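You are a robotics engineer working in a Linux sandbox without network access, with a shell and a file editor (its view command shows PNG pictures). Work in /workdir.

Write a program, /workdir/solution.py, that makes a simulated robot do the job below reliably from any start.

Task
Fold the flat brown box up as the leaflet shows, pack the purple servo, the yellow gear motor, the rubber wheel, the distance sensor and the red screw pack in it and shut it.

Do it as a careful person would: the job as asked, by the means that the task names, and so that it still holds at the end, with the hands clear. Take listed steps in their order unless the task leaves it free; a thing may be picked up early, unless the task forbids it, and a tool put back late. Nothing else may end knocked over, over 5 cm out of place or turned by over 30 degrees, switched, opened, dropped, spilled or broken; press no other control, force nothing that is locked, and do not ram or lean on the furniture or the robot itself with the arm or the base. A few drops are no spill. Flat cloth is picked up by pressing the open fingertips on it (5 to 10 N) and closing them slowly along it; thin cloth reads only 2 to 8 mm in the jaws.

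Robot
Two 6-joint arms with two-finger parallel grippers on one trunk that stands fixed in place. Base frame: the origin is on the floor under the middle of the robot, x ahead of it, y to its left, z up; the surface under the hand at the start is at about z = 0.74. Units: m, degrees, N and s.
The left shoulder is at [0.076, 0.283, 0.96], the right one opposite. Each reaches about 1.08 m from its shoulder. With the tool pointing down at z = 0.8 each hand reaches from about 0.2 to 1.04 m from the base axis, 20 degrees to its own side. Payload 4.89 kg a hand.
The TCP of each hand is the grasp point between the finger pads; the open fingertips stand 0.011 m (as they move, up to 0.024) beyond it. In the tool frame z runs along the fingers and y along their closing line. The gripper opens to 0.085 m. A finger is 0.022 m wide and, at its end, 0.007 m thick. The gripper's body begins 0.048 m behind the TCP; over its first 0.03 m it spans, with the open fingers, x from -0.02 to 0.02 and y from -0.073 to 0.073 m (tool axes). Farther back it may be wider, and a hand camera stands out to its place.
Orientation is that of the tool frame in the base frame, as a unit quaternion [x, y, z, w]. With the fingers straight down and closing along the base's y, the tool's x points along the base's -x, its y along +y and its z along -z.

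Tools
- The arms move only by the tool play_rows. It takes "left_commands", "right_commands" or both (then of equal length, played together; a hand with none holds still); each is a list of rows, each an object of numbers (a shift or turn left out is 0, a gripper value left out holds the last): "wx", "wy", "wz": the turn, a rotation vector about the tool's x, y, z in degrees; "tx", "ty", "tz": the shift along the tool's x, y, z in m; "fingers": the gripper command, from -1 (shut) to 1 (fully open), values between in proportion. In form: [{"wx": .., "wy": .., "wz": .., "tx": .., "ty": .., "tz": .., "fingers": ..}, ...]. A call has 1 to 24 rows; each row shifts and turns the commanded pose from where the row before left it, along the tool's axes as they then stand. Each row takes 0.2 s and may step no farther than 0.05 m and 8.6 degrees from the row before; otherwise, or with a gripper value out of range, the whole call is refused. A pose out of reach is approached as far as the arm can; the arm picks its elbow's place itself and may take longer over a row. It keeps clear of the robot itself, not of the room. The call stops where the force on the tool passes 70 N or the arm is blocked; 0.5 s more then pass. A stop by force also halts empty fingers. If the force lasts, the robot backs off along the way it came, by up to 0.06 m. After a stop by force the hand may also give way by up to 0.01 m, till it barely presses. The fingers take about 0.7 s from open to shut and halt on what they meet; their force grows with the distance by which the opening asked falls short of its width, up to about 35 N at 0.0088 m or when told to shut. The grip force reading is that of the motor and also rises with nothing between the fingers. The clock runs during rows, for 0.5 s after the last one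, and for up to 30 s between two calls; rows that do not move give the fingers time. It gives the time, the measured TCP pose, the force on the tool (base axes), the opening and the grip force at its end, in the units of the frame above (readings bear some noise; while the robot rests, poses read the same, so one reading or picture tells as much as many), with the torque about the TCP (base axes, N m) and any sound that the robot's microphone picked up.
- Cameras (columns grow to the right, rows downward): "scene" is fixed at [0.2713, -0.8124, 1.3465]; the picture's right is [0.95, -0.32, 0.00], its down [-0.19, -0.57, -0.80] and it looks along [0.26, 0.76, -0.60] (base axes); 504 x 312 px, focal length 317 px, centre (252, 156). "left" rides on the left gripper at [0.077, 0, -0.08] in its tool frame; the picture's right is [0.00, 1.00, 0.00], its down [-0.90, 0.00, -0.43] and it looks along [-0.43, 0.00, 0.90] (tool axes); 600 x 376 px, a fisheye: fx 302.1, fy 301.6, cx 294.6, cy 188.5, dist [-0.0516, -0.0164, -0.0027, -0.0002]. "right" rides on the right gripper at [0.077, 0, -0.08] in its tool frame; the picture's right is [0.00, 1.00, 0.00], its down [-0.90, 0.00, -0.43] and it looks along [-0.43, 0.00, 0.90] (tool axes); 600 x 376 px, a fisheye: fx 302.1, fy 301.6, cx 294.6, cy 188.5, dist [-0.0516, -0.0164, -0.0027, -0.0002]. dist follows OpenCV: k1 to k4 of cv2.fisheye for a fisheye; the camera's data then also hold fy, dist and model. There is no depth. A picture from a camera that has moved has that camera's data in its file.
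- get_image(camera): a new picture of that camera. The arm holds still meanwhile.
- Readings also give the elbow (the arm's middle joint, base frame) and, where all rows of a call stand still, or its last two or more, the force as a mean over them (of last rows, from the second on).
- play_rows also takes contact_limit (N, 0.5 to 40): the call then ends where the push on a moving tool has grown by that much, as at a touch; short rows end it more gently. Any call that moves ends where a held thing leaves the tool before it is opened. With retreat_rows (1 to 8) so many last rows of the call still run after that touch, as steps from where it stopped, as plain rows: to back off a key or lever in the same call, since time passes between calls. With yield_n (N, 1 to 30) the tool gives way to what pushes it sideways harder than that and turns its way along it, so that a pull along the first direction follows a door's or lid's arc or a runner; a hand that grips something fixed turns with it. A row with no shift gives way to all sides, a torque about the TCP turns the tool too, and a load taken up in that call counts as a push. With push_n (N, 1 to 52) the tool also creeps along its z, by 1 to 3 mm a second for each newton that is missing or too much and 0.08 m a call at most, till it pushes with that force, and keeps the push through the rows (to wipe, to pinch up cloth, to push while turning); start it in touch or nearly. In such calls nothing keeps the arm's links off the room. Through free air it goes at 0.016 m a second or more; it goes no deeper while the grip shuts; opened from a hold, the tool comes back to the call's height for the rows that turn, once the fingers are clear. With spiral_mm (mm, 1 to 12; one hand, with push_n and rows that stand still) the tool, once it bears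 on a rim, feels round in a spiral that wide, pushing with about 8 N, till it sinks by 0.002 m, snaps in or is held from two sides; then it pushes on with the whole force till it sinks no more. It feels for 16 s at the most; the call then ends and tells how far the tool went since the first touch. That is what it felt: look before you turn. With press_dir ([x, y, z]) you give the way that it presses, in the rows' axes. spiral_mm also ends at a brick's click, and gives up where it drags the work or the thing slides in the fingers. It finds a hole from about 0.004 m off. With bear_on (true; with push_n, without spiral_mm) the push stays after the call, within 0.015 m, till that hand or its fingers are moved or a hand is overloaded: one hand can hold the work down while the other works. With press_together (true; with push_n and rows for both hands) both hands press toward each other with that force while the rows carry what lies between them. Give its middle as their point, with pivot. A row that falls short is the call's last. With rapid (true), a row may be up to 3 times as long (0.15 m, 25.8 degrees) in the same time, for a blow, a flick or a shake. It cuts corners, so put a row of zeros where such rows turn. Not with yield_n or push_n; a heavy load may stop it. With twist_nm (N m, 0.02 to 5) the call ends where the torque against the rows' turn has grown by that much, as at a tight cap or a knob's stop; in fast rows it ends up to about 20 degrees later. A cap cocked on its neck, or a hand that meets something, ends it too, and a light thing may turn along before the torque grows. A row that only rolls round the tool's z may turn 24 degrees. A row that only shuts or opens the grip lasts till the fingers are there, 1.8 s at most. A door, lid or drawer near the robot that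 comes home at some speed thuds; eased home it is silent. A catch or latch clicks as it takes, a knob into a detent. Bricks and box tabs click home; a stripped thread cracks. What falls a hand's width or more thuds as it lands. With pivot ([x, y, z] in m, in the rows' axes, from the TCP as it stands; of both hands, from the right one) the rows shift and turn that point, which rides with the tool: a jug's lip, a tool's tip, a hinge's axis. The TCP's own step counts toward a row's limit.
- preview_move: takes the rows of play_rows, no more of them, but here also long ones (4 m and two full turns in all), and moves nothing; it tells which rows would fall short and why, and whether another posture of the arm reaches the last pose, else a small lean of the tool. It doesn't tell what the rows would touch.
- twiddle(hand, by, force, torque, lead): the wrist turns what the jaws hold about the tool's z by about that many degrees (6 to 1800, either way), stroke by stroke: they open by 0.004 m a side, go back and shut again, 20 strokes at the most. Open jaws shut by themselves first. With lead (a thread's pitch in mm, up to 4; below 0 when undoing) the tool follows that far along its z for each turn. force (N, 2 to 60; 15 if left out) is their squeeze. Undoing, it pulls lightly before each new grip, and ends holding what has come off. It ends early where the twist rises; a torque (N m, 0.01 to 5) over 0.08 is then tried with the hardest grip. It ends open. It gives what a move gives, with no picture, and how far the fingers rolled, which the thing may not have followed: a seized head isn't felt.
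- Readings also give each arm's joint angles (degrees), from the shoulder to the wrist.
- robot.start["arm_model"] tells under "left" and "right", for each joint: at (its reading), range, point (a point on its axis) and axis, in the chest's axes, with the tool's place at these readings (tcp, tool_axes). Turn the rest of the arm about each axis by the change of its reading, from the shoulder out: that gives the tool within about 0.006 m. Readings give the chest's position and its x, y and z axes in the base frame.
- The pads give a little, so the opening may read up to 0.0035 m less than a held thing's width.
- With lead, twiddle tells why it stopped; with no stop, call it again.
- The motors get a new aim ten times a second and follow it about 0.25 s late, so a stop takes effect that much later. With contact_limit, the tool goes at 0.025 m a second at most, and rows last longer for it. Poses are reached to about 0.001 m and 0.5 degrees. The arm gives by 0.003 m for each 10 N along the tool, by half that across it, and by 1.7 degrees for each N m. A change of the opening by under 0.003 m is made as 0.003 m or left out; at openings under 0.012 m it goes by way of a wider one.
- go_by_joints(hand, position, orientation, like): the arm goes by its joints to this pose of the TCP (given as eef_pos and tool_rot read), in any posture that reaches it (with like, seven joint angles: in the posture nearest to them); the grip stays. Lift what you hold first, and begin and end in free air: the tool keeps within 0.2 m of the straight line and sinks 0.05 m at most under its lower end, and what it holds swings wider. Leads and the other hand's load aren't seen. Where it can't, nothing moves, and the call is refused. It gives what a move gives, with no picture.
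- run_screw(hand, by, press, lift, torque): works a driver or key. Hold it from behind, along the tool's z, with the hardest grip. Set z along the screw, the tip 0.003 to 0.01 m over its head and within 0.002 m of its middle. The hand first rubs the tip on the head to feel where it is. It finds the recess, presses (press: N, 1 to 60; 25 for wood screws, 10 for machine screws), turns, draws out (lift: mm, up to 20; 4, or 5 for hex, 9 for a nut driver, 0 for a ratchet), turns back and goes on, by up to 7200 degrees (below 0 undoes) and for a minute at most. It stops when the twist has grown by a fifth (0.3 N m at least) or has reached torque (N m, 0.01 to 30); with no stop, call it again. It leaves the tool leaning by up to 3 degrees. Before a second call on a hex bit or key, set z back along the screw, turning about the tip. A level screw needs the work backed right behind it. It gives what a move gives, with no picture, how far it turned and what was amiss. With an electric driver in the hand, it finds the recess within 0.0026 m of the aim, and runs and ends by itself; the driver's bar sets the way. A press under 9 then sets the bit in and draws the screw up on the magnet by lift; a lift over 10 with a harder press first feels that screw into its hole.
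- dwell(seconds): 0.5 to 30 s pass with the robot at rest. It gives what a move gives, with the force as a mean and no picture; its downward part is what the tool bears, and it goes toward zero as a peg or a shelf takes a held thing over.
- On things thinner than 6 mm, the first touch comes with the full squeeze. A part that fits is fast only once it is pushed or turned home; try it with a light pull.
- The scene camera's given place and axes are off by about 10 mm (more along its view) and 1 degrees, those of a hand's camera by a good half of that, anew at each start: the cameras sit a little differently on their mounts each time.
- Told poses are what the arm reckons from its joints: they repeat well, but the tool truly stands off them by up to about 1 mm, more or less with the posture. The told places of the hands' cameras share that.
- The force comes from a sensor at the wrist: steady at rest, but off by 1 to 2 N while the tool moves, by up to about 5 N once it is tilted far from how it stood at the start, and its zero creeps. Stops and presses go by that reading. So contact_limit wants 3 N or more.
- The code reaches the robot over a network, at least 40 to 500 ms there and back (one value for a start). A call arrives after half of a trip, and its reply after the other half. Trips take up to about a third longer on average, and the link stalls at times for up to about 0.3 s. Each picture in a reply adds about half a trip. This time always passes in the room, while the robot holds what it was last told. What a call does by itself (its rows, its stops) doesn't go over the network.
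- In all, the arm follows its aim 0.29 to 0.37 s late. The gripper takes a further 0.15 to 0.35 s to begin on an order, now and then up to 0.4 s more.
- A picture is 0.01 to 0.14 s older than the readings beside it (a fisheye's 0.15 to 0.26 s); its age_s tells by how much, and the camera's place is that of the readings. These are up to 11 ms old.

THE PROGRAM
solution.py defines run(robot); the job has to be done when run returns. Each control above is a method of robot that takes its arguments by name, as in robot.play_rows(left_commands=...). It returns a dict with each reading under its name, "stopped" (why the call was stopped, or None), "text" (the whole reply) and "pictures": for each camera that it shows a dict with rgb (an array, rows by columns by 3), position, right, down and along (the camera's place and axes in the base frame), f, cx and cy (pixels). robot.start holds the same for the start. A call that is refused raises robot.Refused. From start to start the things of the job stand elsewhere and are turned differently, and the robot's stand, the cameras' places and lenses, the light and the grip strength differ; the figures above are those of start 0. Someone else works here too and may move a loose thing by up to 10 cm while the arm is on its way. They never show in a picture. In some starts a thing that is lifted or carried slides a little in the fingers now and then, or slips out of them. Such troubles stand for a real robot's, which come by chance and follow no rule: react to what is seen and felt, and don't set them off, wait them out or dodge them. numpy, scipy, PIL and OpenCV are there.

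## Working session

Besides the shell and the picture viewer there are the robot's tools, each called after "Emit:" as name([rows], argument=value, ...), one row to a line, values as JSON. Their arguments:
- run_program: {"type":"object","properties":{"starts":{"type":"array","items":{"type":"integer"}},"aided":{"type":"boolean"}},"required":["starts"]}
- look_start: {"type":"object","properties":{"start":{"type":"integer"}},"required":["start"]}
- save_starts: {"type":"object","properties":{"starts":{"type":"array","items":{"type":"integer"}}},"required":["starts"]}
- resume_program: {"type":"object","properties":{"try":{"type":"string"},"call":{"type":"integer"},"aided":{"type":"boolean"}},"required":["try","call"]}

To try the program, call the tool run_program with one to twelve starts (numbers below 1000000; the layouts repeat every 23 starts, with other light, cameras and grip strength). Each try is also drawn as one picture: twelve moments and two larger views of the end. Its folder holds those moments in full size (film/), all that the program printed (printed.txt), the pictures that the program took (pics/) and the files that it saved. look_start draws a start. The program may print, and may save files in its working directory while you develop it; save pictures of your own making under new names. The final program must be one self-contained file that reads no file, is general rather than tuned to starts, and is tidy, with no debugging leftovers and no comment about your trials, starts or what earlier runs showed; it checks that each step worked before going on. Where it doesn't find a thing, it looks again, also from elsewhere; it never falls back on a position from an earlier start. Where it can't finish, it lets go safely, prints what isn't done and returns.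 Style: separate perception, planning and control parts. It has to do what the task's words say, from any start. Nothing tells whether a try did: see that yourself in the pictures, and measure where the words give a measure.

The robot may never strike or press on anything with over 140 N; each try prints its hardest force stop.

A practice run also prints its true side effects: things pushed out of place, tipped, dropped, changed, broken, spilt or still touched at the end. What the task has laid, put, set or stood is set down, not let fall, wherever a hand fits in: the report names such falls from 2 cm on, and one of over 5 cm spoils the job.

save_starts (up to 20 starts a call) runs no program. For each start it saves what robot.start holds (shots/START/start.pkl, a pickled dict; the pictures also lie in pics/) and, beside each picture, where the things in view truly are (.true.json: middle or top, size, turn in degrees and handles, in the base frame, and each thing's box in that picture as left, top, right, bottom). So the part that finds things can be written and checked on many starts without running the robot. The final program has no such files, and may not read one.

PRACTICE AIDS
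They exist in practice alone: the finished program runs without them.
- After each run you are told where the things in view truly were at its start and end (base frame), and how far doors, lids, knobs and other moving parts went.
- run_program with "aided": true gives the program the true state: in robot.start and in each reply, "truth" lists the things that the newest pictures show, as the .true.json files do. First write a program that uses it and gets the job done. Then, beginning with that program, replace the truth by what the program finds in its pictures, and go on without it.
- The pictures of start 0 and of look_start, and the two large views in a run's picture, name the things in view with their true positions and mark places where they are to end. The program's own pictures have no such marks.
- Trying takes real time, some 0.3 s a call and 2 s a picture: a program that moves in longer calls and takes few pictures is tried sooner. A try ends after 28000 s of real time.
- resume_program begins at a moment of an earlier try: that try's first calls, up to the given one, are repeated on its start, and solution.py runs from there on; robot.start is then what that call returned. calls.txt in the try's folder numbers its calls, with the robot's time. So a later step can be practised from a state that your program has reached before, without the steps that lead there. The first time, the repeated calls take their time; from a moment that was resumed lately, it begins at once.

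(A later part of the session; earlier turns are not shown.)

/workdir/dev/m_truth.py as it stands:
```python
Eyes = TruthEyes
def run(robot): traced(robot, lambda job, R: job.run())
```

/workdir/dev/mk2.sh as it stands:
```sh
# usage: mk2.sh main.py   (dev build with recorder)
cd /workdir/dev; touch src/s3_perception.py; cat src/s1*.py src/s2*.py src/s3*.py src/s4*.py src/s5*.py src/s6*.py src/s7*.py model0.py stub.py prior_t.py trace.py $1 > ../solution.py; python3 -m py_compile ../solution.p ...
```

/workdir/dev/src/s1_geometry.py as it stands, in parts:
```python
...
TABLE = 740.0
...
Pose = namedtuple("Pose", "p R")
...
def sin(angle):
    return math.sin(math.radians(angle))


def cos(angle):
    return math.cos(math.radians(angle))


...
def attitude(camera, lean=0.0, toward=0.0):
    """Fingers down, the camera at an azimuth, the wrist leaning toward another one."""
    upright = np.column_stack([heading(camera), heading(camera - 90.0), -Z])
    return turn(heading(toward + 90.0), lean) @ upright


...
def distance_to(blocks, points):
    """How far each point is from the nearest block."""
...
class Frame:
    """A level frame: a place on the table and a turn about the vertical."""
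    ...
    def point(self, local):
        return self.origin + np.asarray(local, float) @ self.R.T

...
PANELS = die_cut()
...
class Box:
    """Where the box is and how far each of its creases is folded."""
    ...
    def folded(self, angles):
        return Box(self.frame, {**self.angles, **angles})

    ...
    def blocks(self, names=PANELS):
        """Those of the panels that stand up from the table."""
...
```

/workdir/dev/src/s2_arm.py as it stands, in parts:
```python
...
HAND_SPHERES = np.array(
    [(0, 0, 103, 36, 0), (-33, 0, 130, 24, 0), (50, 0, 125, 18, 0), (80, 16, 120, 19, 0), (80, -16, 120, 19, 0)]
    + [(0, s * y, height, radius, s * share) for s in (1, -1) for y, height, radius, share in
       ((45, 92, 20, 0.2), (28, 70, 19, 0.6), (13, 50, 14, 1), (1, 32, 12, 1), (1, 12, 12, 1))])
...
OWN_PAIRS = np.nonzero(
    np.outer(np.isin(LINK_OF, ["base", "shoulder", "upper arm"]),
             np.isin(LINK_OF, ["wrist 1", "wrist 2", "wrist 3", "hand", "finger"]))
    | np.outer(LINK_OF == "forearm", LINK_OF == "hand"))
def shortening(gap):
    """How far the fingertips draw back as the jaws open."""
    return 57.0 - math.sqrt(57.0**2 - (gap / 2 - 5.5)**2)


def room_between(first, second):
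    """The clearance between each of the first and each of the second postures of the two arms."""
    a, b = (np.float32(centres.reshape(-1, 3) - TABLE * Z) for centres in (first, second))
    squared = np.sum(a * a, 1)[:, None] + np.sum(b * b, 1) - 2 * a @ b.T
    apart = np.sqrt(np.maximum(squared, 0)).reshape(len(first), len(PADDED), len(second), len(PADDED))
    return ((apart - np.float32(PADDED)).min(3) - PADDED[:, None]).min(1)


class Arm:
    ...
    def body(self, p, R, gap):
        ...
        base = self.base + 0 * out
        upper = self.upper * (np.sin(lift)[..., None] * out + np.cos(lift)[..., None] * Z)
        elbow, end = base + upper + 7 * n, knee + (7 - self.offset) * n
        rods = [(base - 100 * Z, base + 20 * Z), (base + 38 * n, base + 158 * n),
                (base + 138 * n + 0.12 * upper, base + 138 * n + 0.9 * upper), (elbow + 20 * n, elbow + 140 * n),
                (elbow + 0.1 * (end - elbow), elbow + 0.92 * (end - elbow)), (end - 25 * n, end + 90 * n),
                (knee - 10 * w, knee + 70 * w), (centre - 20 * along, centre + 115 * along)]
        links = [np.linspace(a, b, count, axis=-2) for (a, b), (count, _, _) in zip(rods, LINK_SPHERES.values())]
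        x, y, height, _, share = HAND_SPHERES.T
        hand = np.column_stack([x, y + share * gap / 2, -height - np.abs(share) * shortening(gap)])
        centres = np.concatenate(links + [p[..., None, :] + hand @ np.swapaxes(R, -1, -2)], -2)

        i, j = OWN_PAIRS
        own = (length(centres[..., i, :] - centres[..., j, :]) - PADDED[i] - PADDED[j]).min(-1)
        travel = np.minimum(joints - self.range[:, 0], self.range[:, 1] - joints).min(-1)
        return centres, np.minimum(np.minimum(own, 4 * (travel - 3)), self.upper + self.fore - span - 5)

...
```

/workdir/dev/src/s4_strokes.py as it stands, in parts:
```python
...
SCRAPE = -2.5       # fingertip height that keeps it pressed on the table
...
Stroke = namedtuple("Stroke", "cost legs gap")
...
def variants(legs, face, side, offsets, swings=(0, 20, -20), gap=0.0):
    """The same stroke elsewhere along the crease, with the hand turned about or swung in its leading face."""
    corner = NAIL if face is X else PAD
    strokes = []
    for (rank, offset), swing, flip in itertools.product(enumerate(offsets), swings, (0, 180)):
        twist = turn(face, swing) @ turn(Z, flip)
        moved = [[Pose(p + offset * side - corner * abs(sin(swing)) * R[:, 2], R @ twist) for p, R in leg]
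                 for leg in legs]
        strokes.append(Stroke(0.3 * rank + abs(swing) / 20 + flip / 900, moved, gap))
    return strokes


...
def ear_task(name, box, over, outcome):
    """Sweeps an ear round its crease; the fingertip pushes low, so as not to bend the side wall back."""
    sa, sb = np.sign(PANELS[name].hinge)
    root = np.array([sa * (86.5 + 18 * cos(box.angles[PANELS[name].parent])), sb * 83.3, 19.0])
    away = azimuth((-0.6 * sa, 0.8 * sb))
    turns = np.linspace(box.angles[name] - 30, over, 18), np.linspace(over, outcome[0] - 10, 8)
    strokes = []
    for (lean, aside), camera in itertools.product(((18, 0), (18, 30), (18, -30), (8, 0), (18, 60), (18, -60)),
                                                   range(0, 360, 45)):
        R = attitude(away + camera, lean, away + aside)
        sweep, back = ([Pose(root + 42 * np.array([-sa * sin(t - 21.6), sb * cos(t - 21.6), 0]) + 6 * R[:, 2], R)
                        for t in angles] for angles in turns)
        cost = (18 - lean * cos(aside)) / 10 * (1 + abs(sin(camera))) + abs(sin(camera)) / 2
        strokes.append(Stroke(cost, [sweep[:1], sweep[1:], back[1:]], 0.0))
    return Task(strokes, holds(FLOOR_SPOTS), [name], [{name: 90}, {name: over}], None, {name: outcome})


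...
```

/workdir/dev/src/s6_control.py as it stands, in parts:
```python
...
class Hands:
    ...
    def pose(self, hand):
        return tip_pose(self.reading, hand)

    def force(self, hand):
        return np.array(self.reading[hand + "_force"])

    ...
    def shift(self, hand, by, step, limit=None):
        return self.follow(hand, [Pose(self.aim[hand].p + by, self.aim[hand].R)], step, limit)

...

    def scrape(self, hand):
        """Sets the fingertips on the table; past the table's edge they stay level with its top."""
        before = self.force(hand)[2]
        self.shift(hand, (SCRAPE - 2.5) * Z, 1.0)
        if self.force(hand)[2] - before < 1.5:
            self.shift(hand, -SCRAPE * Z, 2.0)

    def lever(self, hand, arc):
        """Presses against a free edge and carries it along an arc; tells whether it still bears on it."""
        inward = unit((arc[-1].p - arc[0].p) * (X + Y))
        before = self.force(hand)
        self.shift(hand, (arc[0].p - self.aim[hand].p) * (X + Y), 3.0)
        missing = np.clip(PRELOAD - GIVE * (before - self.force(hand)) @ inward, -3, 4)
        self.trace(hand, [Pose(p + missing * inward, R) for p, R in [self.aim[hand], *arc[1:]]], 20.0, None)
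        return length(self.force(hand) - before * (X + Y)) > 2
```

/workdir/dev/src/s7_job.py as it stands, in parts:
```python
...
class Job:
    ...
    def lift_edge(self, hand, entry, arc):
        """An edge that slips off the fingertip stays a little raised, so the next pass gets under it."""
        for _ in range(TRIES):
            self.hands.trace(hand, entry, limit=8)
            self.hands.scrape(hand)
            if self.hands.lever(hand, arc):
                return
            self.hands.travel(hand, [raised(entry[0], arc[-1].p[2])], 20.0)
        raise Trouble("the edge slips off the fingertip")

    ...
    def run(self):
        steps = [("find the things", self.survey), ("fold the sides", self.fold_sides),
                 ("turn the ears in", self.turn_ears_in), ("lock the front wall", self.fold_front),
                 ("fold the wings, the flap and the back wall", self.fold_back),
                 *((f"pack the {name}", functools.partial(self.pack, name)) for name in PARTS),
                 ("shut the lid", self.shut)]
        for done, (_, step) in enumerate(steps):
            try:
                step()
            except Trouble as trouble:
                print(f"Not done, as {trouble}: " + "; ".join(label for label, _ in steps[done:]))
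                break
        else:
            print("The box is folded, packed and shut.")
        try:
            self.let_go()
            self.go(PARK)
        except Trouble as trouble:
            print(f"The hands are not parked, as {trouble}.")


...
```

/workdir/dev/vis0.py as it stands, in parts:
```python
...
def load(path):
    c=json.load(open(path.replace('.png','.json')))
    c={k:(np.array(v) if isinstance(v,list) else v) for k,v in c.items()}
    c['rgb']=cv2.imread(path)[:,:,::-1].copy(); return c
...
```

View /tmp/m.png

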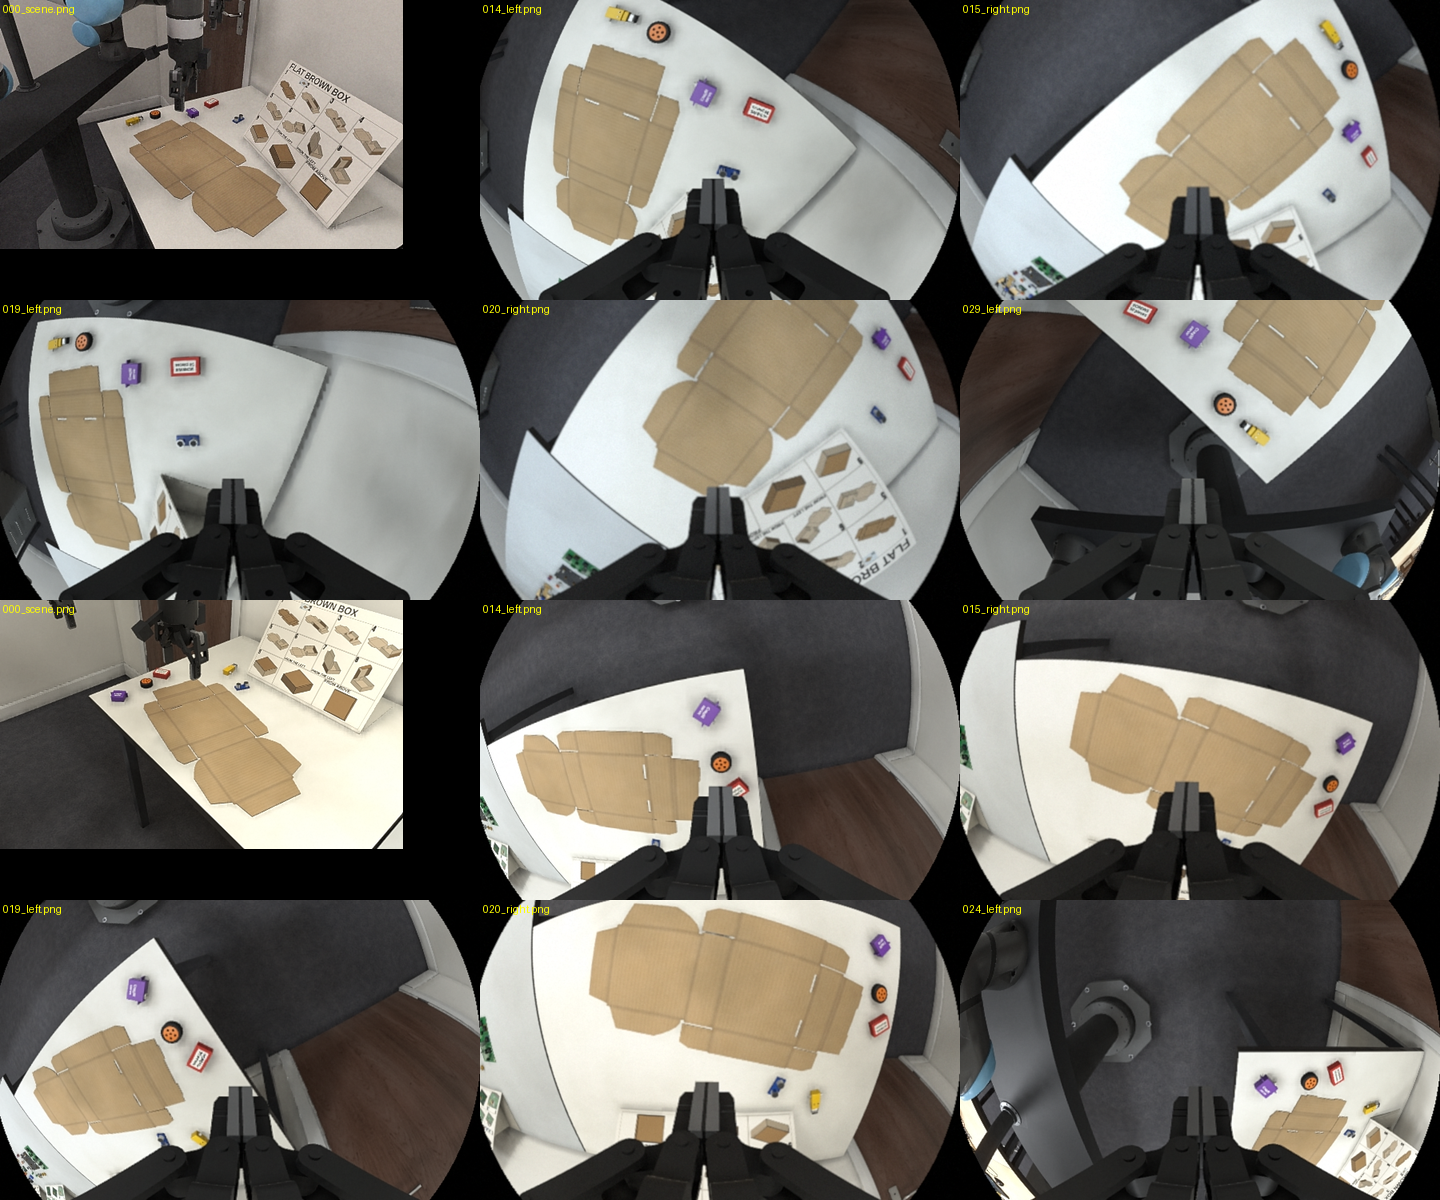

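```bash
cd /workdir/dev
python3 - <<'E'
p='src/s6_control.py'; s=open(p).read()
old=s[s.index('    def scrape'):s.index('    def lever')]
new='''    def skim(self, hand):
        """Feels for the table and stays just on it; a fingertip that is pressed on it would judder along."""
        before = self.force(hand)[2]
        self.shift(hand, (SCRAPE - 2.5) * Z, 1.0)
        level = self.pose(hand).p[2] if self.force(hand)[2] - before > 1.5 else TABLE + 0.5
        self.shift(hand, (level - self.aim[hand].p[2]) * Z, 2.0)

'''
s=s.replace(old,new).replace("(arc[0].p - self.aim[hand].p) * (X + Y), 3.0)","(arc[0].p - self.aim[hand].p) * (X + Y), 2.0)")
open(p,'w').write(s)
p='src/s7_job.py'; s=open(p).read(); s=s.replace('self.hands.scrape(','self.hands.skim('); open(p,'w').write(s)
p='src/s2_arm.py'; s=open(p).read()
s=s.replace('''def room_between(''','''def hand_body(p, R, gap):
    """The centres of the hand's spheres, for arrays of poses."""
    x, y, height, _, share = HAND_SPHERES.T
    local = np.column_stack([x, y + share * gap / 2, -height - np.abs(share) * shortening(gap)])
    return p[..., None, :] + local @ np.swapaxes(R, -1, -2)


def room_between(''',1)
old=s[s.index('        x, y, height, _, share = HAND_SPHERES.T\n        hand ='):s.index('\n        i, j = OWN_PAIRS')]
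s=s.replace(old,'        centres = np.concatenate(links + [hand_body(p, R, gap)], -2)\n')
open(p,'w').write(s)
p='src/s4_strokes.py'; s=open(p).read()
s=s.replace('''        strokes.append(Stroke(cost, [sweep[:1], sweep[1:], back[1:]], 0.0))
''','''        if (distance_to(corner, hand_body(*box.frame.pose(sweep[0]), 0)) - HAND_SPHERES[:, 3]).min() > 4:
            strokes.append(Stroke(cost, [sweep[:1], sweep[1:], back[1:]], 0.0))
''').replace('''    strokes = []
    for (lean, aside), camera''','''    strokes, corner = [], box.blocks([name, PANELS[name].parent])
    for (lean, aside), camera''')
open(p,'w').write(s)
E
cat > /tmp/t.py <<'E'
for f in ('s1_geometry','s2_arm','s4_strokes'): exec(open(f'src/{f}.py').read())
for side,ear in((82,-36),(86,-39),(76,-20),(89,55),(89,75),(80,0)):
    b=Box(Frame(400,0,0)).folded({'near side':side,'near back ear':ear})
    t=ear_task('near back ear',b,145,(55,75)); print(side,ear,len(t.strokes),sorted(round(s.cost,1) for s in t.strokes)[:8])
b=Box(Frame(400,0,0)).folded({'near side':82,'near back ear':-36})
R=attitude(187,18,7)
for cam in (7,52,97):
    R=attitude(cam,18,7); print(cam,(distance_to(b.blocks(['near side','near back ear']),hand_body(b.frame.point([-133,-85,13]),R,0))-HAND_SPHERES[:,3]).round())
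E
python3 /tmp/t.py; grep -n "plan nbe" -A0 ../runs/053_start42/log.txt | head -1; python3 - <<'E'
import pickle,numpy as np
from scipy.spatial.transform import Rotation
for e in pickle.load(open('/workdir/runs/053_start42/rec.pkl','rb')):
    if e['n']==156: print(Rotation.from_quat(e['reply']['right_tool_rot']).as_matrix().round(2))
E
```

```text
82 -36 10 [0.2, 0.2, 0.9, 0.9, 1.0, 1.0, 1.9, 1.9]
86 -39 10 [0.2, 0.2, 0.9, 0.9, 1.0, 1.0, 1.9, 1.9]
76 -20 6 [0.9, 0.9, 1.9, 1.9, 2.1, 2.1]
89 55 40 [0.0, 0.0, 0.2, 0.2, 0.4, 0.4, 0.4, 0.4]
89 75 44 [0.0, 0.0, 0.2, 0.2, 0.2, 0.2, 0.4, 0.4]
80 0 14 [0.4, 0.4, 0.8, 0.8, 0.9, 0.9, 1.9, 1.9]
7 [21. 73. 58. 69. 66. 33. 10. -1. 10. 17. 29. 13. 11. 11. 18.]
52 [21. 68. 54. 56. 47. 29.  4. -6. 10. 16. 51. 30. 19. 12. 18.]
97 [21. 63. 60. 49. 63. 24. -1. -4. 10. 17. 55. 31. 16. 11. 18.]
112: plan nbe r at -133,-85,13 z-0.3,-0.0,-1.0 aid 0,55 z-0.3,-0.3,-0.9Traceback (most recent call last):
  File "<stdin>", line 4, in <module>
KeyError: 'right_tool_rot'
```

```bash
cd /workdir/dev; export OMP_NUM_THREADS=1 OPENBLAS_NUM_THREADS=1; (timeout 500 python3 mock.py -c 19 17 3 > /tmp/a.txt 2>&1 &  timeout 500 python3 mock.py -c 8 10 20 > /tmp/b.txt 2>&1; wait); cat /tmp/a.txt /tmp/b.txt | sed 's/The box is folded, packed and shut./ OK/' | paste - - | tr -s ' \t' ' ' | cut -c1-260; sh mk2.sh m_truth.py
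```

```text
19 [fs: drag r (-25, -40, 0)] !nbe:the arms have no room for it !nbe:the arms have no room for it !nbe:the arms have no room for it !nbe:the arms have no room for it !nbe:the arms have no room for itNot done, as the arms have no room for it: turn the ears in; 
17 [nbe: drag l (25, 80, 0)] OK ease 15(nw) arms 18(survey) leaf 24(fs) parts 9(distance sensor) calls 353 sim 870s cpu 92s
3 [nbe: drag l (0, 40, 0)] [nw: drag l (25, 40, 0)] OK ease 22(nbe) arms 13(fbe) leaf 61(fs) parts 9(distance sensor) calls 367 sim 919s cpu 83s
8 [nbe: drag l (25, 0, 0)] [nw: drag l (25, 40, 0)] OK ease 19(f) arms 20(nw) leaf 34(fs) parts 9(distance sensor) calls 361 sim 888s cpu 74s
10 [nbe: drag l (0, 0, 20)] [fw: drag l (0, -40, 0)] [nw: drag l (0, 0, 10)] OK ease 3(l) arms 21(fw) leaf 27(fs) parts 9(distance sensor) calls 368 sim 891s cpu 111s
20 [nbe: drag l (25, 0, 0)] [nw: drag l (25, 40, 0)] OK ease 12(nbe) arms 15(f) leaf 22(fs) parts 9(distance sensor) calls 366 sim 904s cpu 56s
```

```bash
cd /workdir/dev; python3 - <<'E'
p='src/s4_strokes.py'; s=open(p).read()
old=s[s.index("    turns = np.linspace(box.angles[name] - 30"):s.index("        cost = (18 - lean")]
new='''    paths = [[root + np.interp(t, (-60, 30), (58, 42)) * np.array([-sa * sin(t - 21.6), sb * cos(t - 21.6), 0])
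              for t in turns] for turns in (np.linspace(box.angles[name] - 25, over, 18),
                                            np.linspace(over, outcome[0] - 10, 8))]
    strokes, corner = [], box.blocks([name, PANELS[name].parent])
    for (lean, aside), camera in itertools.product(((18, 0), (18, 30), (18, -30), (8, 0), (18, 60), (18, -60)),
                                                   range(0, 360, 45)):
        R = attitude(away + camera, lean, away + aside)
        sweep, back = ([Pose(p + 6 * R[:, 2], R) for p in path] for path in paths)
'''
s=s.replace(old,new); open(p,'w').write(s)
E
python3 /tmp/t.py | head -6; export OMP_NUM_THREADS=1 OPENBLAS_NUM_THREADS=1; (timeout 500 python3 mock.py -c 19 17 > /tmp/a.txt 2>&1 &  timeout 500 python3 mock.py -c 10 20 > /tmp/b.txt 2>&1; wait); cat /tmp/a.txt /tmp/b.txt | sed 's/The box is folded, packed and shut./ OK/' | paste - - | tr -s ' \t' ' ' | cut -c1-260; sh mk2.sh m_truth.py
```

```text
82 -36 32 [0.0, 0.0, 0.2, 0.2, 0.2, 0.2, 0.4, 0.4]
86 -39 34 [0.0, 0.0, 0.2, 0.2, 0.2, 0.2, 0.4, 0.4]
76 -20 26 [0.2, 0.2, 0.4, 0.4, 0.8, 0.8, 0.8, 0.8]
89 55 36 [0.0, 0.0, 0.2, 0.2, 0.4, 0.4, 0.4, 0.4]
89 75 42 [0.0, 0.0, 0.2, 0.2, 0.2, 0.2, 0.4, 0.4]
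80 0 24 [0.2, 0.2, 0.4, 0.4, 0.8, 0.8, 0.8, 0.8]
19 [fs: drag r (-25, -40, 0)] [nbe: drag l (25, 40, 0)] [nbe 5.5] [nw: drag l (0, 80, 0)] OK ease 6(nbe) arms 20(nw) leaf 23(fs) parts 9(distance sensor) calls 376 sim 933s cpu 175s
17 [nbe: drag l (0, 80, 0)] [nw: drag l (0, 40, 0)] OK ease 31(fbe) arms 18(survey) leaf 24(fs) parts 9(distance sensor) calls 361 sim 887s cpu 112s
10 [nw: drag l (50, 40, 0)] OK ease 11(nbe) arms 19(f) leaf 27(fs) parts 9(distance sensor) calls 349 sim 851s cpu 70s
20 [nw: drag l (25, 40, 0)] OK ease 27(nw) arms 19(ffe) leaf 22(fs) parts 9(distance sensor) calls 350 sim 859s cpu 74s
```

Emit:
run_program(starts=[42,32,40,35,29], aided=true)

```text
start 42: the program ran to its end; ended at 1213 s after 567 calls; force stops 0; side effects: none; picture: runs/054_start42/film.png
truly, at the start (base frame, m): flat brown box middle [0.395, -0.163, 0.741], turned 166.0 degrees; purple servo middle [0.494, 0.146, 0.75], turned 19.0 degrees; flat brown box inside top [0.395, -0.164, 0.743], turned 166.0 degrees; yellow gear motor middle [0.368, 0.157, 0.749], turned -20.0 degrees; rubber wheel middle [0.646, 0.122, 0.749], turned -114.0 degrees; distance sensor middle [0.566, 0.162, 0.749], turned 142.0 degrees; red screw pack middle [0.5, 0.071, 0.749], turned -171.0 degrees; box leaflet middle [0.637, -0.346, 0.873], turned -95.0 degrees; flat brown box left side middle [0.505, -0.189, 0.741], turned to -0.0 degrees (shut 90.0, open 0.0); flat brown box left back ear middle [0.479, -0.299, 0.741], turned to 0.0 degrees (shut 90.0, open 0.0); flat brown box left front ear middle [0.532, -0.08, 0.741], turned to -0.0 degrees (shut 90.0, open 0.0); flat brown box back wall middle [0.369, -0.273, 0.741], turned to -0.0 degrees (shut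 90.0, open 0.0); flat brown box front wall middle [0.422, -0.053, 0.741], turned to -0.0 degrees (shut 90.0, open 0.0); flat brown box left lid wing middle [0.443, -0.405, 0.741], turned to 0.0 degrees (shut 90.0, open 0.0); flat brown box wall top middle [0.429, -0.024, 0.741], turned to -0.0 degrees (shut 90.0, open 0.0); flat brown box inner wall middle [0.436, 0.005, 0.741], turned to -0.0 degrees (shut 90.0, open 0.0)
truly, at the end (base frame, m): box leaflet middle [0.637, -0.346, 0.873], turned -95.0 degrees
truly, parts that move: flat brown box left side turns from 90 (shut) to 0 (open) degrees: -0 at the start, -0 to 152.8 on the way, 89.2 at the end; flat brown box left back ear turns from 90 (shut) to 0 (open) degrees: 0 at the start, -45.6 to 167.9 on the way, 89.8 at the end; flat brown box left front ear turns from 90 (shut) to 0 (open) degrees: -0 at the start, -45.6 to 142.7 on the way, 89.6 at the end; flat brown box back wall turns from 90 (shut) to 0 (open) degrees: -0 at the start, -0.2 to 90.5 on the way, 90.3 at the end; flat brown box front wall turns from 90 (shut) to 0 (open) degrees: -0 at the start, -0 to 90.6 on the way, 89.5 at the end; flat brown box left lid wing turns from 90 (shut) to 0 (open) degrees: 0 at the start, 0 to 172 on the way, 89.5 at the end; flat brown box wall top turns from 90 (shut) to 0 (open) degrees: -0 at the start, -0 to 120.6 on the way, 81.7 at the end; flat brown box inner wall turns from 90 (shut) to 0 (open) degrees: -0 at the start, -0.2 to 109.5 on the way, 97.4 at the end
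#57 98s ns=82 @397,-163,-13.6
#72 drag right (-50, 0, 0)
#88 slip
#102 188s fs=82 @349,-152,-13.7
#120 226s ffe=74 @350,-153,-13.6
#138 262s nfe=74 @351,-153,-13.7
#156 300s fbe=55 @351,-153,-13.4
#175 342s nbe=57 @352,-153,-13.7
#190 slip
#204 402s fw=8 wt=62 @353,-154,-13.5
#227 444s fw=47 @354,-155,-13.5
#251 TROUBLE the inner wall did not go home
  283 l 3r 1.4,66.0,30.4 F -2,1,-1 g44.4 stopped in row 3 (l stopped in row 3 (left hand): the held thing left the tool; the comman
#294 578s fw=90 @355,-156,-13.0
#313 621s fbe=88 @356,-157,-13.0
#331 659s nbe=88 @357,-157,-13.2
#354 703s fw=91 @358,-158,-13.1
#369 drag left (50, 80, 0)
#398 814s nw=89 @426,-90,-13.0
#421 861s f=51 @426,-91,-12.8
#441 908s l=17 @428,-91,-13.2
#462 955s bw=35 l=28 @429,-91,-12.7
#476 988s servo l off -1,1 z3 yaw -0 tilt 0
  489 r 7r 45.5,27.8,13.1 F 0,-1,2 g22.1 stopped in row 7 (r stopped in row 7 (right hand): the force on the tool changed by as muc
#492 1033s motor r off -2,-0 z3 yaw -0 tilt 0
  504 l 7r -30.5,-36.1,10.6 F -1,-1,0 g41.2 stopped in row 7 stopped in row 7 (left hand): the force on the tool changed by as much
#507 1075s wheel l off -2,-0 z3 yaw -0 tilt 0
#521 1108s sensor l off -1,1 z3 yaw -0 tilt 0
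  532 l 7r -44.9,40.4,12.3 F -0,-2,-0 g34.0 stopped in row 7 stopped in row 7 (left hand): the force on the tool changed by as much
#535 1142s pack l off -0,-1 z3 yaw -0 tilt 0
#564 1202s bw=90 l=90 @433,-79,-11.1
The box is folded, packed and shut.
calls 567 sim 1213s real 1290s cpu 87s

start 32: the program ran to its end; ended at 1064 s after 570 calls; force stops 0; side effects: none; picture: runs/054_start32/film.png
truly, at the start (base frame, m): flat brown box middle [0.449, -0.128, 0.741], turned -174.0 degrees; purple servo middle [0.331, 0.21, 0.75], turned -54.0 degrees; flat brown box inside top [0.449, -0.129, 0.743], turned -174.0 degrees; yellow gear motor middle [0.604, 0.075, 0.749], turned 154.0 degrees; rubber wheel middle [0.312, 0.073, 0.749], turned 165.0 degrees; distance sensor middle [0.451, 0.136, 0.749], turned -159.0 degrees; red screw pack middle [0.661, -0.015, 0.749], turned -1.0 degrees; flat brown box left side middle [0.562, -0.117, 0.741], turned to -0.0 degrees (shut 90.0, open 0.0); flat brown box left back ear middle [0.572, -0.229, 0.741], turned to 0.0 degrees (shut 90.0, open 0.0); flat brown box back wall middle [0.46, -0.24, 0.741], turned to -0.0 degrees (shut 90.0, open 0.0); box leaflet middle [0.729, -0.348, 0.873], turned -87.0 degrees; flat brown box left front ear middle [0.551, -0.005, 0.741], turned to -0.0 degrees (shut 90.0, open 0.0); flat brown box front wall middle [0.438, -0.015, 0.741], turned to -0.0 degrees (shut 90.0, open 0.0); flat brown box left lid wing middle [0.573, -0.341, 0.741], turned to 0.0 degrees (shut 90.0, open 0.0); flat brown box lid middle [0.47, -0.348, 0.741], turned to 0.0 degrees (shut 90.0, open 0.0); flat brown box right side middle [0.336, -0.139, 0.741], turned to -0.0 degrees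 (shut 90.0, open 0.0)
truly, at the end (base frame, m): 
truly, parts that move: flat brown box left side turns from 90 (shut) to 0 (open) degrees: -0 at the start, -0 to 152 on the way, 89.2 at the end; flat brown box left back ear turns from 90 (shut) to 0 (open) degrees: 0 at the start, -42.6 to 171 on the way, 89.4 at the end; flat brown box back wall turns from 90 (shut) to 0 (open) degrees: -0 at the start, -0.2 to 90.5 on the way, 89.5 at the end; flat brown box left front ear turns from 90 (shut) to 0 (open) degrees: -0 at the start, -42.6 to 143.8 on the way, 89.6 at the end; flat brown box front wall turns from 90 (shut) to 0 (open) degrees: -0 at the start, -0 to 90.6 on the way, 89.5 at the end; flat brown box left lid wing turns from 90 (shut) to 0 (open) degrees: 0 at the start, 0 to 172 on the way, 90.2 at the end; flat brown box lid turns from 90 (shut) to 0 (open) degrees: 0 at the start, -0.2 to 89.6 on the way, 89.6 at the end; flat brown box right side turns from 90 (shut) to 0 (open) degrees: -0 at the start, -0 to 160.6 on the way, 89.2 at the end
#60 94s ns=82 @451,-128,5.7
#83 134s fs=82 @451,-128,5.7
#101 172s ffe=74 @452,-128,5.5
#119 204s nfe=75 @452,-128,5.8
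#138 240s fbe=52 @453,-128,5.7
#157 282s nbe=54 @453,-129,5.7
#172 slip
#186 336s fw=7 wt=65 @454,-129,5.8
#209 376s fw=48 @455,-129,5.5
  231 l 4r 0.4,82.2,11.6 F 0,0,-0 g12.7 heard: click, click  stopped in row 4 (left hand): the held thing left the tool; the comman
#239 425s fw=90 @456,-129,6.0
#258 462s fbe=89 @456,-130,5.7
#276 497s nbe=88 @457,-130,6.0
#291 drag left (-25, 0, 0)
#315 561s fw=90 @432,-132,6.0
#330 drag left (25, 0, 0)
#355 632s nw=87 @458,-129,6.2
#378 674s f=50 @459,-130,6.0
#397 710s l=19 @461,-130,5.5
#417 749s BAD bw=-0 l=29 @461,-131,5.5
#436 787s bw=35 l=30 @463,-131,6.0
#452 827s servo l off -4,-1 z3 yaw -2 tilt 0
#465 852s motor l off -3,-1 z3 yaw -1 tilt 0
#478 881s wheel l off -4,-0 z3 yaw -1 tilt 0
  488 l 17r -3.6,12.7,19.9 F 0,-0,0 g15.6 stopped in row 17  stopped in row 17 (left hand): the force on the tool changed by as muc
#491 910s sensor l off -3,1 z3 yaw -1 tilt 0
  501 l 7r -45.3,41.6,13.6 F 0,-1,-0 g34.1 stopped in row 6  stopped in row 6 (left hand): the force on the tool changed by as much
#504 936s pack l off -1,0 z3 yaw 0 tilt 0
#532 990s BAD bw=80 l=57 @464,-125,4.7
#532 TROUBLE the arms have no room for it
#568 1056s bw=90 l=90 @465,-120,4.7
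The box is folded, packed and shut.
calls 570 sim 1064s real 1171s cpu 29s

start 40: the program ran to its end; ended at 1378 s after 616 calls; force stops 3, the hardest at 70 N; side effects: none; picture: runs/054_start40/film.png
truly, at the start (base frame, m): flat brown box middle [0.369, -0.162, 0.741], turned 167.0 degrees; purple servo middle [0.266, 0.147, 0.75], turned 18.0 degrees; flat brown box inside top [0.368, -0.164, 0.743], turned 167.0 degrees; yellow gear motor middle [0.259, 0.062, 0.749], turned 152.0 degrees; rubber wheel middle [0.687, 0.069, 0.749], turned 57.0 degrees; distance sensor middle [0.59, -0.072, 0.749], turned -54.0 degrees; red screw pack middle [0.502, 0.164, 0.749], turned -111.0 degrees; box leaflet middle [0.685, -0.358, 0.873], turned -76.0 degrees; flat brown box left back ear middle [0.452, -0.298, 0.741], turned to 0.0 degrees (shut 90.0, open 0.0); flat brown box inner wall middle [0.409, 0.006, 0.741], turned to -0.0 degrees (shut 90.0, open 0.0); flat brown box left side middle [0.479, -0.188, 0.741], turned to -0.0 degrees (shut 90.0, open 0.0); flat brown box left front ear middle [0.505, -0.079, 0.741], turned to -0.0 degrees (shut 90.0, open 0.0); flat brown box wall top middle [0.402, -0.023, 0.741], turned to -0.0 degrees (shut 90.0, open 0.0); flat brown box left lid wing middle [0.416, -0.405, 0.741], turned to 0.0 degrees (shut 90.0, open 0.0); flat brown box front wall middle [0.395, -0.052, 0.741], turned to -0.0 degrees (shut 90.0, open 0.0); flat brown box back wall middle [0.342, -0.272, 0.741], turned to -0.0 degrees (shut 90.0, open 0.0)
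truly, at the end (base frame, m): box leaflet middle [0.685, -0.358, 0.873], turned -76.0 degrees
truly, parts that move: flat brown box left back ear turns from 90 (shut) to 0 (open) degrees: 0 at the start, -45.6 to 168.7 on the way, 89.6 at the end; flat brown box inner wall turns from 90 (shut) to 0 (open) degrees: -0 at the start, -1.6 to 108.5 on the way, 96.6 at the end; flat brown box left side turns from 90 (shut) to 0 (open) degrees: -0 at the start, -0 to 152.8 on the way, 89.3 at the end; flat brown box left front ear turns from 90 (shut) to 0 (open) degrees: -0 at the start, -45.7 to 144.3 on the way, 89.6 at the end; flat brown box wall top turns from 90 (shut) to 0 (open) degrees: -0 at the start, -0 to 126.7 on the way, 82.6 at the end; flat brown box left lid wing turns from 90 (shut) to 0 (open) degrees: 0 at the start, 0 to 170.6 on the way, 89.9 at the end; flat brown box front wall turns from 90 (shut) to 0 (open) degrees: -0 at the start, -0 to 90.2 on the way, 89.5 at the end; flat brown box back wall turns from 90 (shut) to 0 (open) degrees: -0 at the start, -0.5 to 90.5 on the way, 90 at the end
  49 r 8r -154.2,-1.0,0.1 F -1,-0,1 g0.0 stopped in row 4 (r stopped in row 4 (right hand): the force on the tool passed its limit 
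#50 slip
#56 slip
#62 slip
#68 slip
#69 TROUBLE the edge slips off the fingertip
  93 r 6r -157.1,0.0,3.1 F 0,1,4 g0.0 stopped in row 6 (righ stopped in row 6 (right hand): the force on the tool passed its limit 
#95 slip
#101 slip
  104 r 6r -157.6,-0.5,0.9 F -0,1,1 g0.0 stopped in row 6 (r stopped in row 6 (right hand): the force on the tool passed its limit 
#107 slip
#113 slip
#114 TROUBLE the edge slips off the fingertip
#148 306s ns=86 @390,-169,-14.7
#171 354s fs=80 @390,-170,-15.1
#189 396s ffe=75 @391,-170,-14.7
#207 434s nfe=74 @391,-170,-14.7
#225 473s fbe=55 @392,-170,-14.7
#244 514s nbe=57 @393,-171,-15.1
#259 slip
#273 574s fw=8 wt=66 @393,-171,-15.1
#296 624s fw=47 @393,-171,-15.3
  317 l 4r -1.3,74.3,11.6 F 1,-3,0 g33.2 stopped in row 2 (l stopped in row 2 (left hand): the held thing left the tool; the comman
#326 680s fw=90 @395,-171,-15.1
#345 728s fbe=89 @396,-172,-15.1
#363 768s nbe=89 @396,-172,-15.1
#387 824s fw=90 @396,-173,-15.1
#403 drag left (0, 120, 0)
#420 slip
#434 954s nw=88 @431,-55,-14.7
#458 1005s f=52 @432,-55,-14.6
#477 1047s l=17 @434,-56,-14.9
#497 1092s BAD bw=-0 l=30 @434,-56,-14.8
#516 1134s bw=36 l=30 @436,-57,-14.4
  527 l 7r 43.1,-46.2,11.3 F -0,-0,2 g36.0 stopped in row 7  stopped in row 7 (left hand): the force on the tool changed by as much
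#530 1170s servo l off -2,1 z3 yaw -1 tilt 0
  540 l 7r 46.9,28.0,12.2 F -0,-0,2 g22.0 stopped in row 7 ( stopped in row 7 (left hand): the force on the tool changed by as much
#543 1200s motor l off 1,1 z3 yaw 0 tilt 0
  553 l 7r -30.6,-36.2,10.1 F -1,-0,1 g41.2 stopped in row 7 stopped in row 7 (left hand): the force on the tool changed by as much
#556 1230s wheel l off -1,0 z3 yaw 0 tilt 0
#569 1261s sensor l off -0,-0 z3 yaw -1 tilt 0
  582 l 7r -46.2,41.1,13.9 F -0,-0,0 g34.0 stopped in row 5  stopped in row 5 (left hand): the force on the tool changed by as much
#585 1304s pack l off 1,-0 z3 yaw -0 tilt 0
#613 1365s bw=90 l=91 @438,-46,-13.2
The box is folded, packed and shut.
calls 616 sim 1378s real 1508s cpu 73s

start 35: the program ran to its end; ended at 1065 s after 539 calls; force stops 0; side effects: none; picture: runs/054_start35/film.png
truly, at the start (base frame, m): flat brown box middle [0.438, -0.157, 0.741], turned 165.0 degrees; purple servo middle [0.497, 0.144, 0.75], turned -21.0 degrees; flat brown box inside top [0.437, -0.158, 0.743], turned 165.0 degrees; yellow gear motor middle [0.709, -0.033, 0.749], turned 47.0 degrees; rubber wheel middle [0.599, 0.062, 0.749], turned 18.0 degrees; distance sensor middle [0.617, 0.17, 0.749], turned -25.0 degrees; red screw pack middle [0.691, 0.053, 0.749], turned -166.0 degrees; box leaflet middle [0.827, -0.313, 0.873], turned -86.0 degrees; flat brown box left back ear middle [0.519, -0.294, 0.741], turned to 0.0 degrees (shut 90.0, open 0.0); flat brown box left side middle [0.547, -0.185, 0.741], turned to -0.0 degrees (shut 90.0, open 0.0); flat brown box left lid wing middle [0.48, -0.4, 0.741], turned to 0.0 degrees (shut 90.0, open 0.0); flat brown box inner wall middle [0.481, 0.01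, 0.741], turned to -0.0 degrees (shut 90.0, open 0.0); flat brown box left front ear middle [0.575, -0.076, 0.741], turned to -0.0 degrees (shut 90.0, open 0.0); flat brown box wall top middle [0.474, -0.018, 0.741], turned to -0.0 degrees (shut 90.0, open 0.0); flat brown box back wall middle [0.409, -0.266, 0.741], turned to -0.0 degrees (shut 90.0, open 0.0); flat brown box front wall middle [0.466, -0.047, 0.741], turned to -0.0 degrees (shut 90.0, open 0.0)
truly, at the end (base frame, m): 
truly, parts that move: flat brown box left back ear turns from 90 (shut) to 0 (open) degrees: 0 at the start, -36.9 to 168.3 on the way, 90 at the end; flat brown box left side turns from 90 (shut) to 0 (open) degrees: -0 at the start, -0 to 150.3 on the way, 89.2 at the end; flat brown box left lid wing turns from 90 (shut) to 0 (open) degrees: 0 at the start, 0 to 172 on the way, 90.4 at the end; flat brown box inner wall turns from 90 (shut) to 0 (open) degrees: -0 at the start, -1.6 to 108.8 on the way, 96.8 at the end; flat brown box left front ear turns from 90 (shut) to 0 (open) degrees: -0 at the start, -36.9 to 143.2 on the way, 89.6 at the end; flat brown box wall top turns from 90 (shut) to 0 (open) degrees: -0 at the start, -0 to 126.2 on the way, 82.4 at the end; flat brown box back wall turns from 90 (shut) to 0 (open) degrees: -0 at the start, -0.2 to 90.5 on the way, 90.3 at the end; flat brown box front wall turns from 90 (shut) to 0 (open) degrees: -0 at the start, -0 to 91.6 on the way, 89.5 at the end
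#60 97s fs=81 @438,-156,-14.5
#83 136s ns=82 @439,-157,-14.2
#101 174s ffe=73 @440,-157,-14.4
#119 209s nfe=74 @440,-158,-14.0
#137 244s fbe=55 @441,-158,-14.0
#156 282s nbe=52 @442,-159,-13.9
#171 slip
#185 337s fw=8 wt=64 @443,-159,-13.7
#208 378s fw=47 @443,-159,-13.9
#227 TROUBLE the left hand is blocked
  256 l 4r 0.1,65.5,52.0 F 1,3,-1 g52.0 stopped in row 4 (le stopped in row 4 (left hand): the held thing left the tool; the comman
#270 493s fw=90 @444,-160,-13.7
#289 533s fbe=88 @445,-160,-13.6
#307 569s nbe=88 @446,-160,-13.7
#330 612s fw=91 @446,-161,-13.4
#345 drag left (25, 40, 0)
#370 698s nw=87 @483,-128,-13.3
#393 740s f=52 @483,-128,-13.3
#412 778s l=17 @485,-129,-13.4
#432 817s bw=35 l=28 @486,-129,-13.0
#447 857s servo r off 3,-0 z3 yaw 0 tilt 0
  458 l 7r 46.0,28.9,12.3 F -0,0,2 g22.0 stopped in row 7 (l stopped in row 7 (left hand): the force on the tool changed by as much
#461 888s motor l off 1,1 z3 yaw 0 tilt 0
#475 917s wheel l off 1,-0 z3 yaw 0 tilt 0
  489 r 7r -3.9,12.9,12.3 F 0,-0,-0 g15.2 stopped in row 7 ( stopped in row 7 (right hand): the force on the tool changed by as muc
#492 963s sensor r off -1,1 z3 yaw 0 tilt 0
  504 l 7r -45.9,40.3,13.4 F 1,-0,1 g34.0 stopped in row 6 ( stopped in row 6 (left hand): the force on the tool changed by as much
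#507 998s pack l off 3,-1 z3 yaw 0 tilt 0
#536 1055s bw=90 l=90 @489,-117,-12.0
The box is folded, packed and shut.
calls 539 sim 1065s real 1127s cpu 45s

start 29: the program ran to its end; ended at 1124 s after 532 calls; force stops 0; side effects: none; picture: runs/054_start29/film.png
truly, at the start (base frame, m): flat brown box middle [0.364, -0.031, 0.741], turned 175.0 degrees; purple servo middle [0.323, 0.213, 0.75], turned 119.0 degrees; flat brown box inside top [0.364, -0.033, 0.743], turned 175.0 degrees; yellow gear motor middle [0.414, 0.222, 0.749], turned -1.0 degrees; rubber wheel middle [0.62, 0.166, 0.749], turned -113.0 degrees; distance sensor middle [0.545, 0.166, 0.749], turned -15.0 degrees; red screw pack middle [0.615, -0.037, 0.749], turned -104.0 degrees; box leaflet middle [0.805, -0.186, 0.873], turned -91.0 degrees; flat brown box left back ear middle [0.467, -0.154, 0.741], turned to 0.0 degrees (shut 90.0, open 0.0); flat brown box left side middle [0.477, -0.042, 0.741], turned to -0.0 degrees (shut 90.0, open 0.0); flat brown box left lid wing middle [0.446, -0.264, 0.741], turned to 0.0 degrees (shut 90.0, open 0.0); flat brown box left front ear middle [0.487, 0.071, 0.741], turned to -0.0 degrees (shut 90.0, open 0.0); flat brown box back wall middle [0.354, -0.144, 0.741], turned to -0.0 degrees (shut 90.0, open 0.0); door middle [0.972, 0.75, 0.999], turned to 0.0 degrees (shut 0.0, open 100.0); flat brown box lid middle [0.344, -0.252, 0.741], turned to 0.0 degrees (shut 90.0, open 0.0)
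truly, at the end (base frame, m): 
truly, parts that move: flat brown box left back ear turns from 90 (shut) to 0 (open) degrees: 0 at the start, -44.6 to 169.3 on the way, 89.8 at the end; flat brown box left side turns from 90 (shut) to 0 (open) degrees: -0 at the start, -0 to 152.6 on the way, 89.2 at the end; flat brown box left lid wing turns from 90 (shut) to 0 (open) degrees: 0 at the start, 0 to 172 on the way, 90.8 at the end; flat brown box left front ear turns from 90 (shut) to 0 (open) degrees: -0 at the start, -44.7 to 142.2 on the way, 89.6 at the end; flat brown box back wall turns from 90 (shut) to 0 (open) degrees: -0 at the start, -0.2 to 90.5 on the way, 90.3 at the end; door turns from 0 (shut) to 100 (open) degrees: 0 at the start, 0 to 0 on the way, 0 at the end; flat brown box lid turns from 90 (shut) to 0 (open) degrees: 0 at the start, -0.3 to 89.5 on the way, 89.5 at the end; flat brown box inner wall turns from 90 (shut) to 0 (open) degrees: -0 at the start, -0.4 to 107.9 on the way, 96.6 at the end
#59 104s fs=82 @364,-31,-5.1
#85 160s ns=82 @367,-30,-5.0
#103 200s ffe=74 @367,-30,-5.1
#121 237s nfe=74 @368,-30,-5.0
#139 272s fbe=54 @368,-31,-5.0
#157 310s nbe=54 @369,-31,-5.0
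#180 354s BAD fw=5 wt=20 @369,-31,-4.8
#204 398s fw=7 wt=66 @370,-30,-4.7
#227 443s fw=47 @371,-30,-4.8
  246 l 3r -0.5,67.2,29.4 F 2,-1,1 g43.6 stopped in row 3 (l stopped in row 3 (left hand): the held thing left the tool; the comman
  248 l 4r -0.0,75.1,9.5 F -1,-0,-4 g26.8 stopped in row 4 ( stopped in row 4 (left hand): the held thing left the tool; the comman
#257 498s fw=90 @371,-29,-4.5
#276 538s fbe=89 @372,-30,-4.7
#293 575s nbe=90 @372,-30,-4.7
#317 624s fw=91 @372,-30,-4.7
#340 667s nw=88 @374,-31,-4.4
#363 714s f=52 @374,-31,-4.2
#383 760s l=19 @376,-31,-4.7
#404 809s BAD bw=-0 l=29 @377,-32,-4.7
#424 850s bw=36 l=29 @378,-32,-4.1
  435 l 7r 42.1,-44.3,13.6 F 0,0,-0 g36.0 stopped in row 5 ( stopped in row 5 (left hand): the force on the tool changed by as much
#438 882s servo l off -4,2 z3 yaw -0 tilt 0
#454 926s motor r off -2,0 z3 yaw -0 tilt 0
  466 l 7r -30.4,-36.9,9.2 F -0,0,0 g41.2 stopped in row 7 ( stopped in row 7 (left hand): the force on the tool changed by as much
#469 966s wheel l off -1,-0 z3 yaw -0 tilt 0
#486 1015s sensor r off -1,1 z3 yaw -0 tilt 0
  498 l 7r -45.8,40.5,13.7 F 1,-0,-1 g34.0 stopped in row 4  stopped in row 4 (left hand): the force on the tool changed by as much
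#501 1054s pack l off -1,-1 z3 yaw -1 tilt 0
#530 1114s bw=90 l=90 @379,-20,-1.7
The box is folded, packed and shut.
calls 532 sim 1124s real 1165s cpu 27s
```

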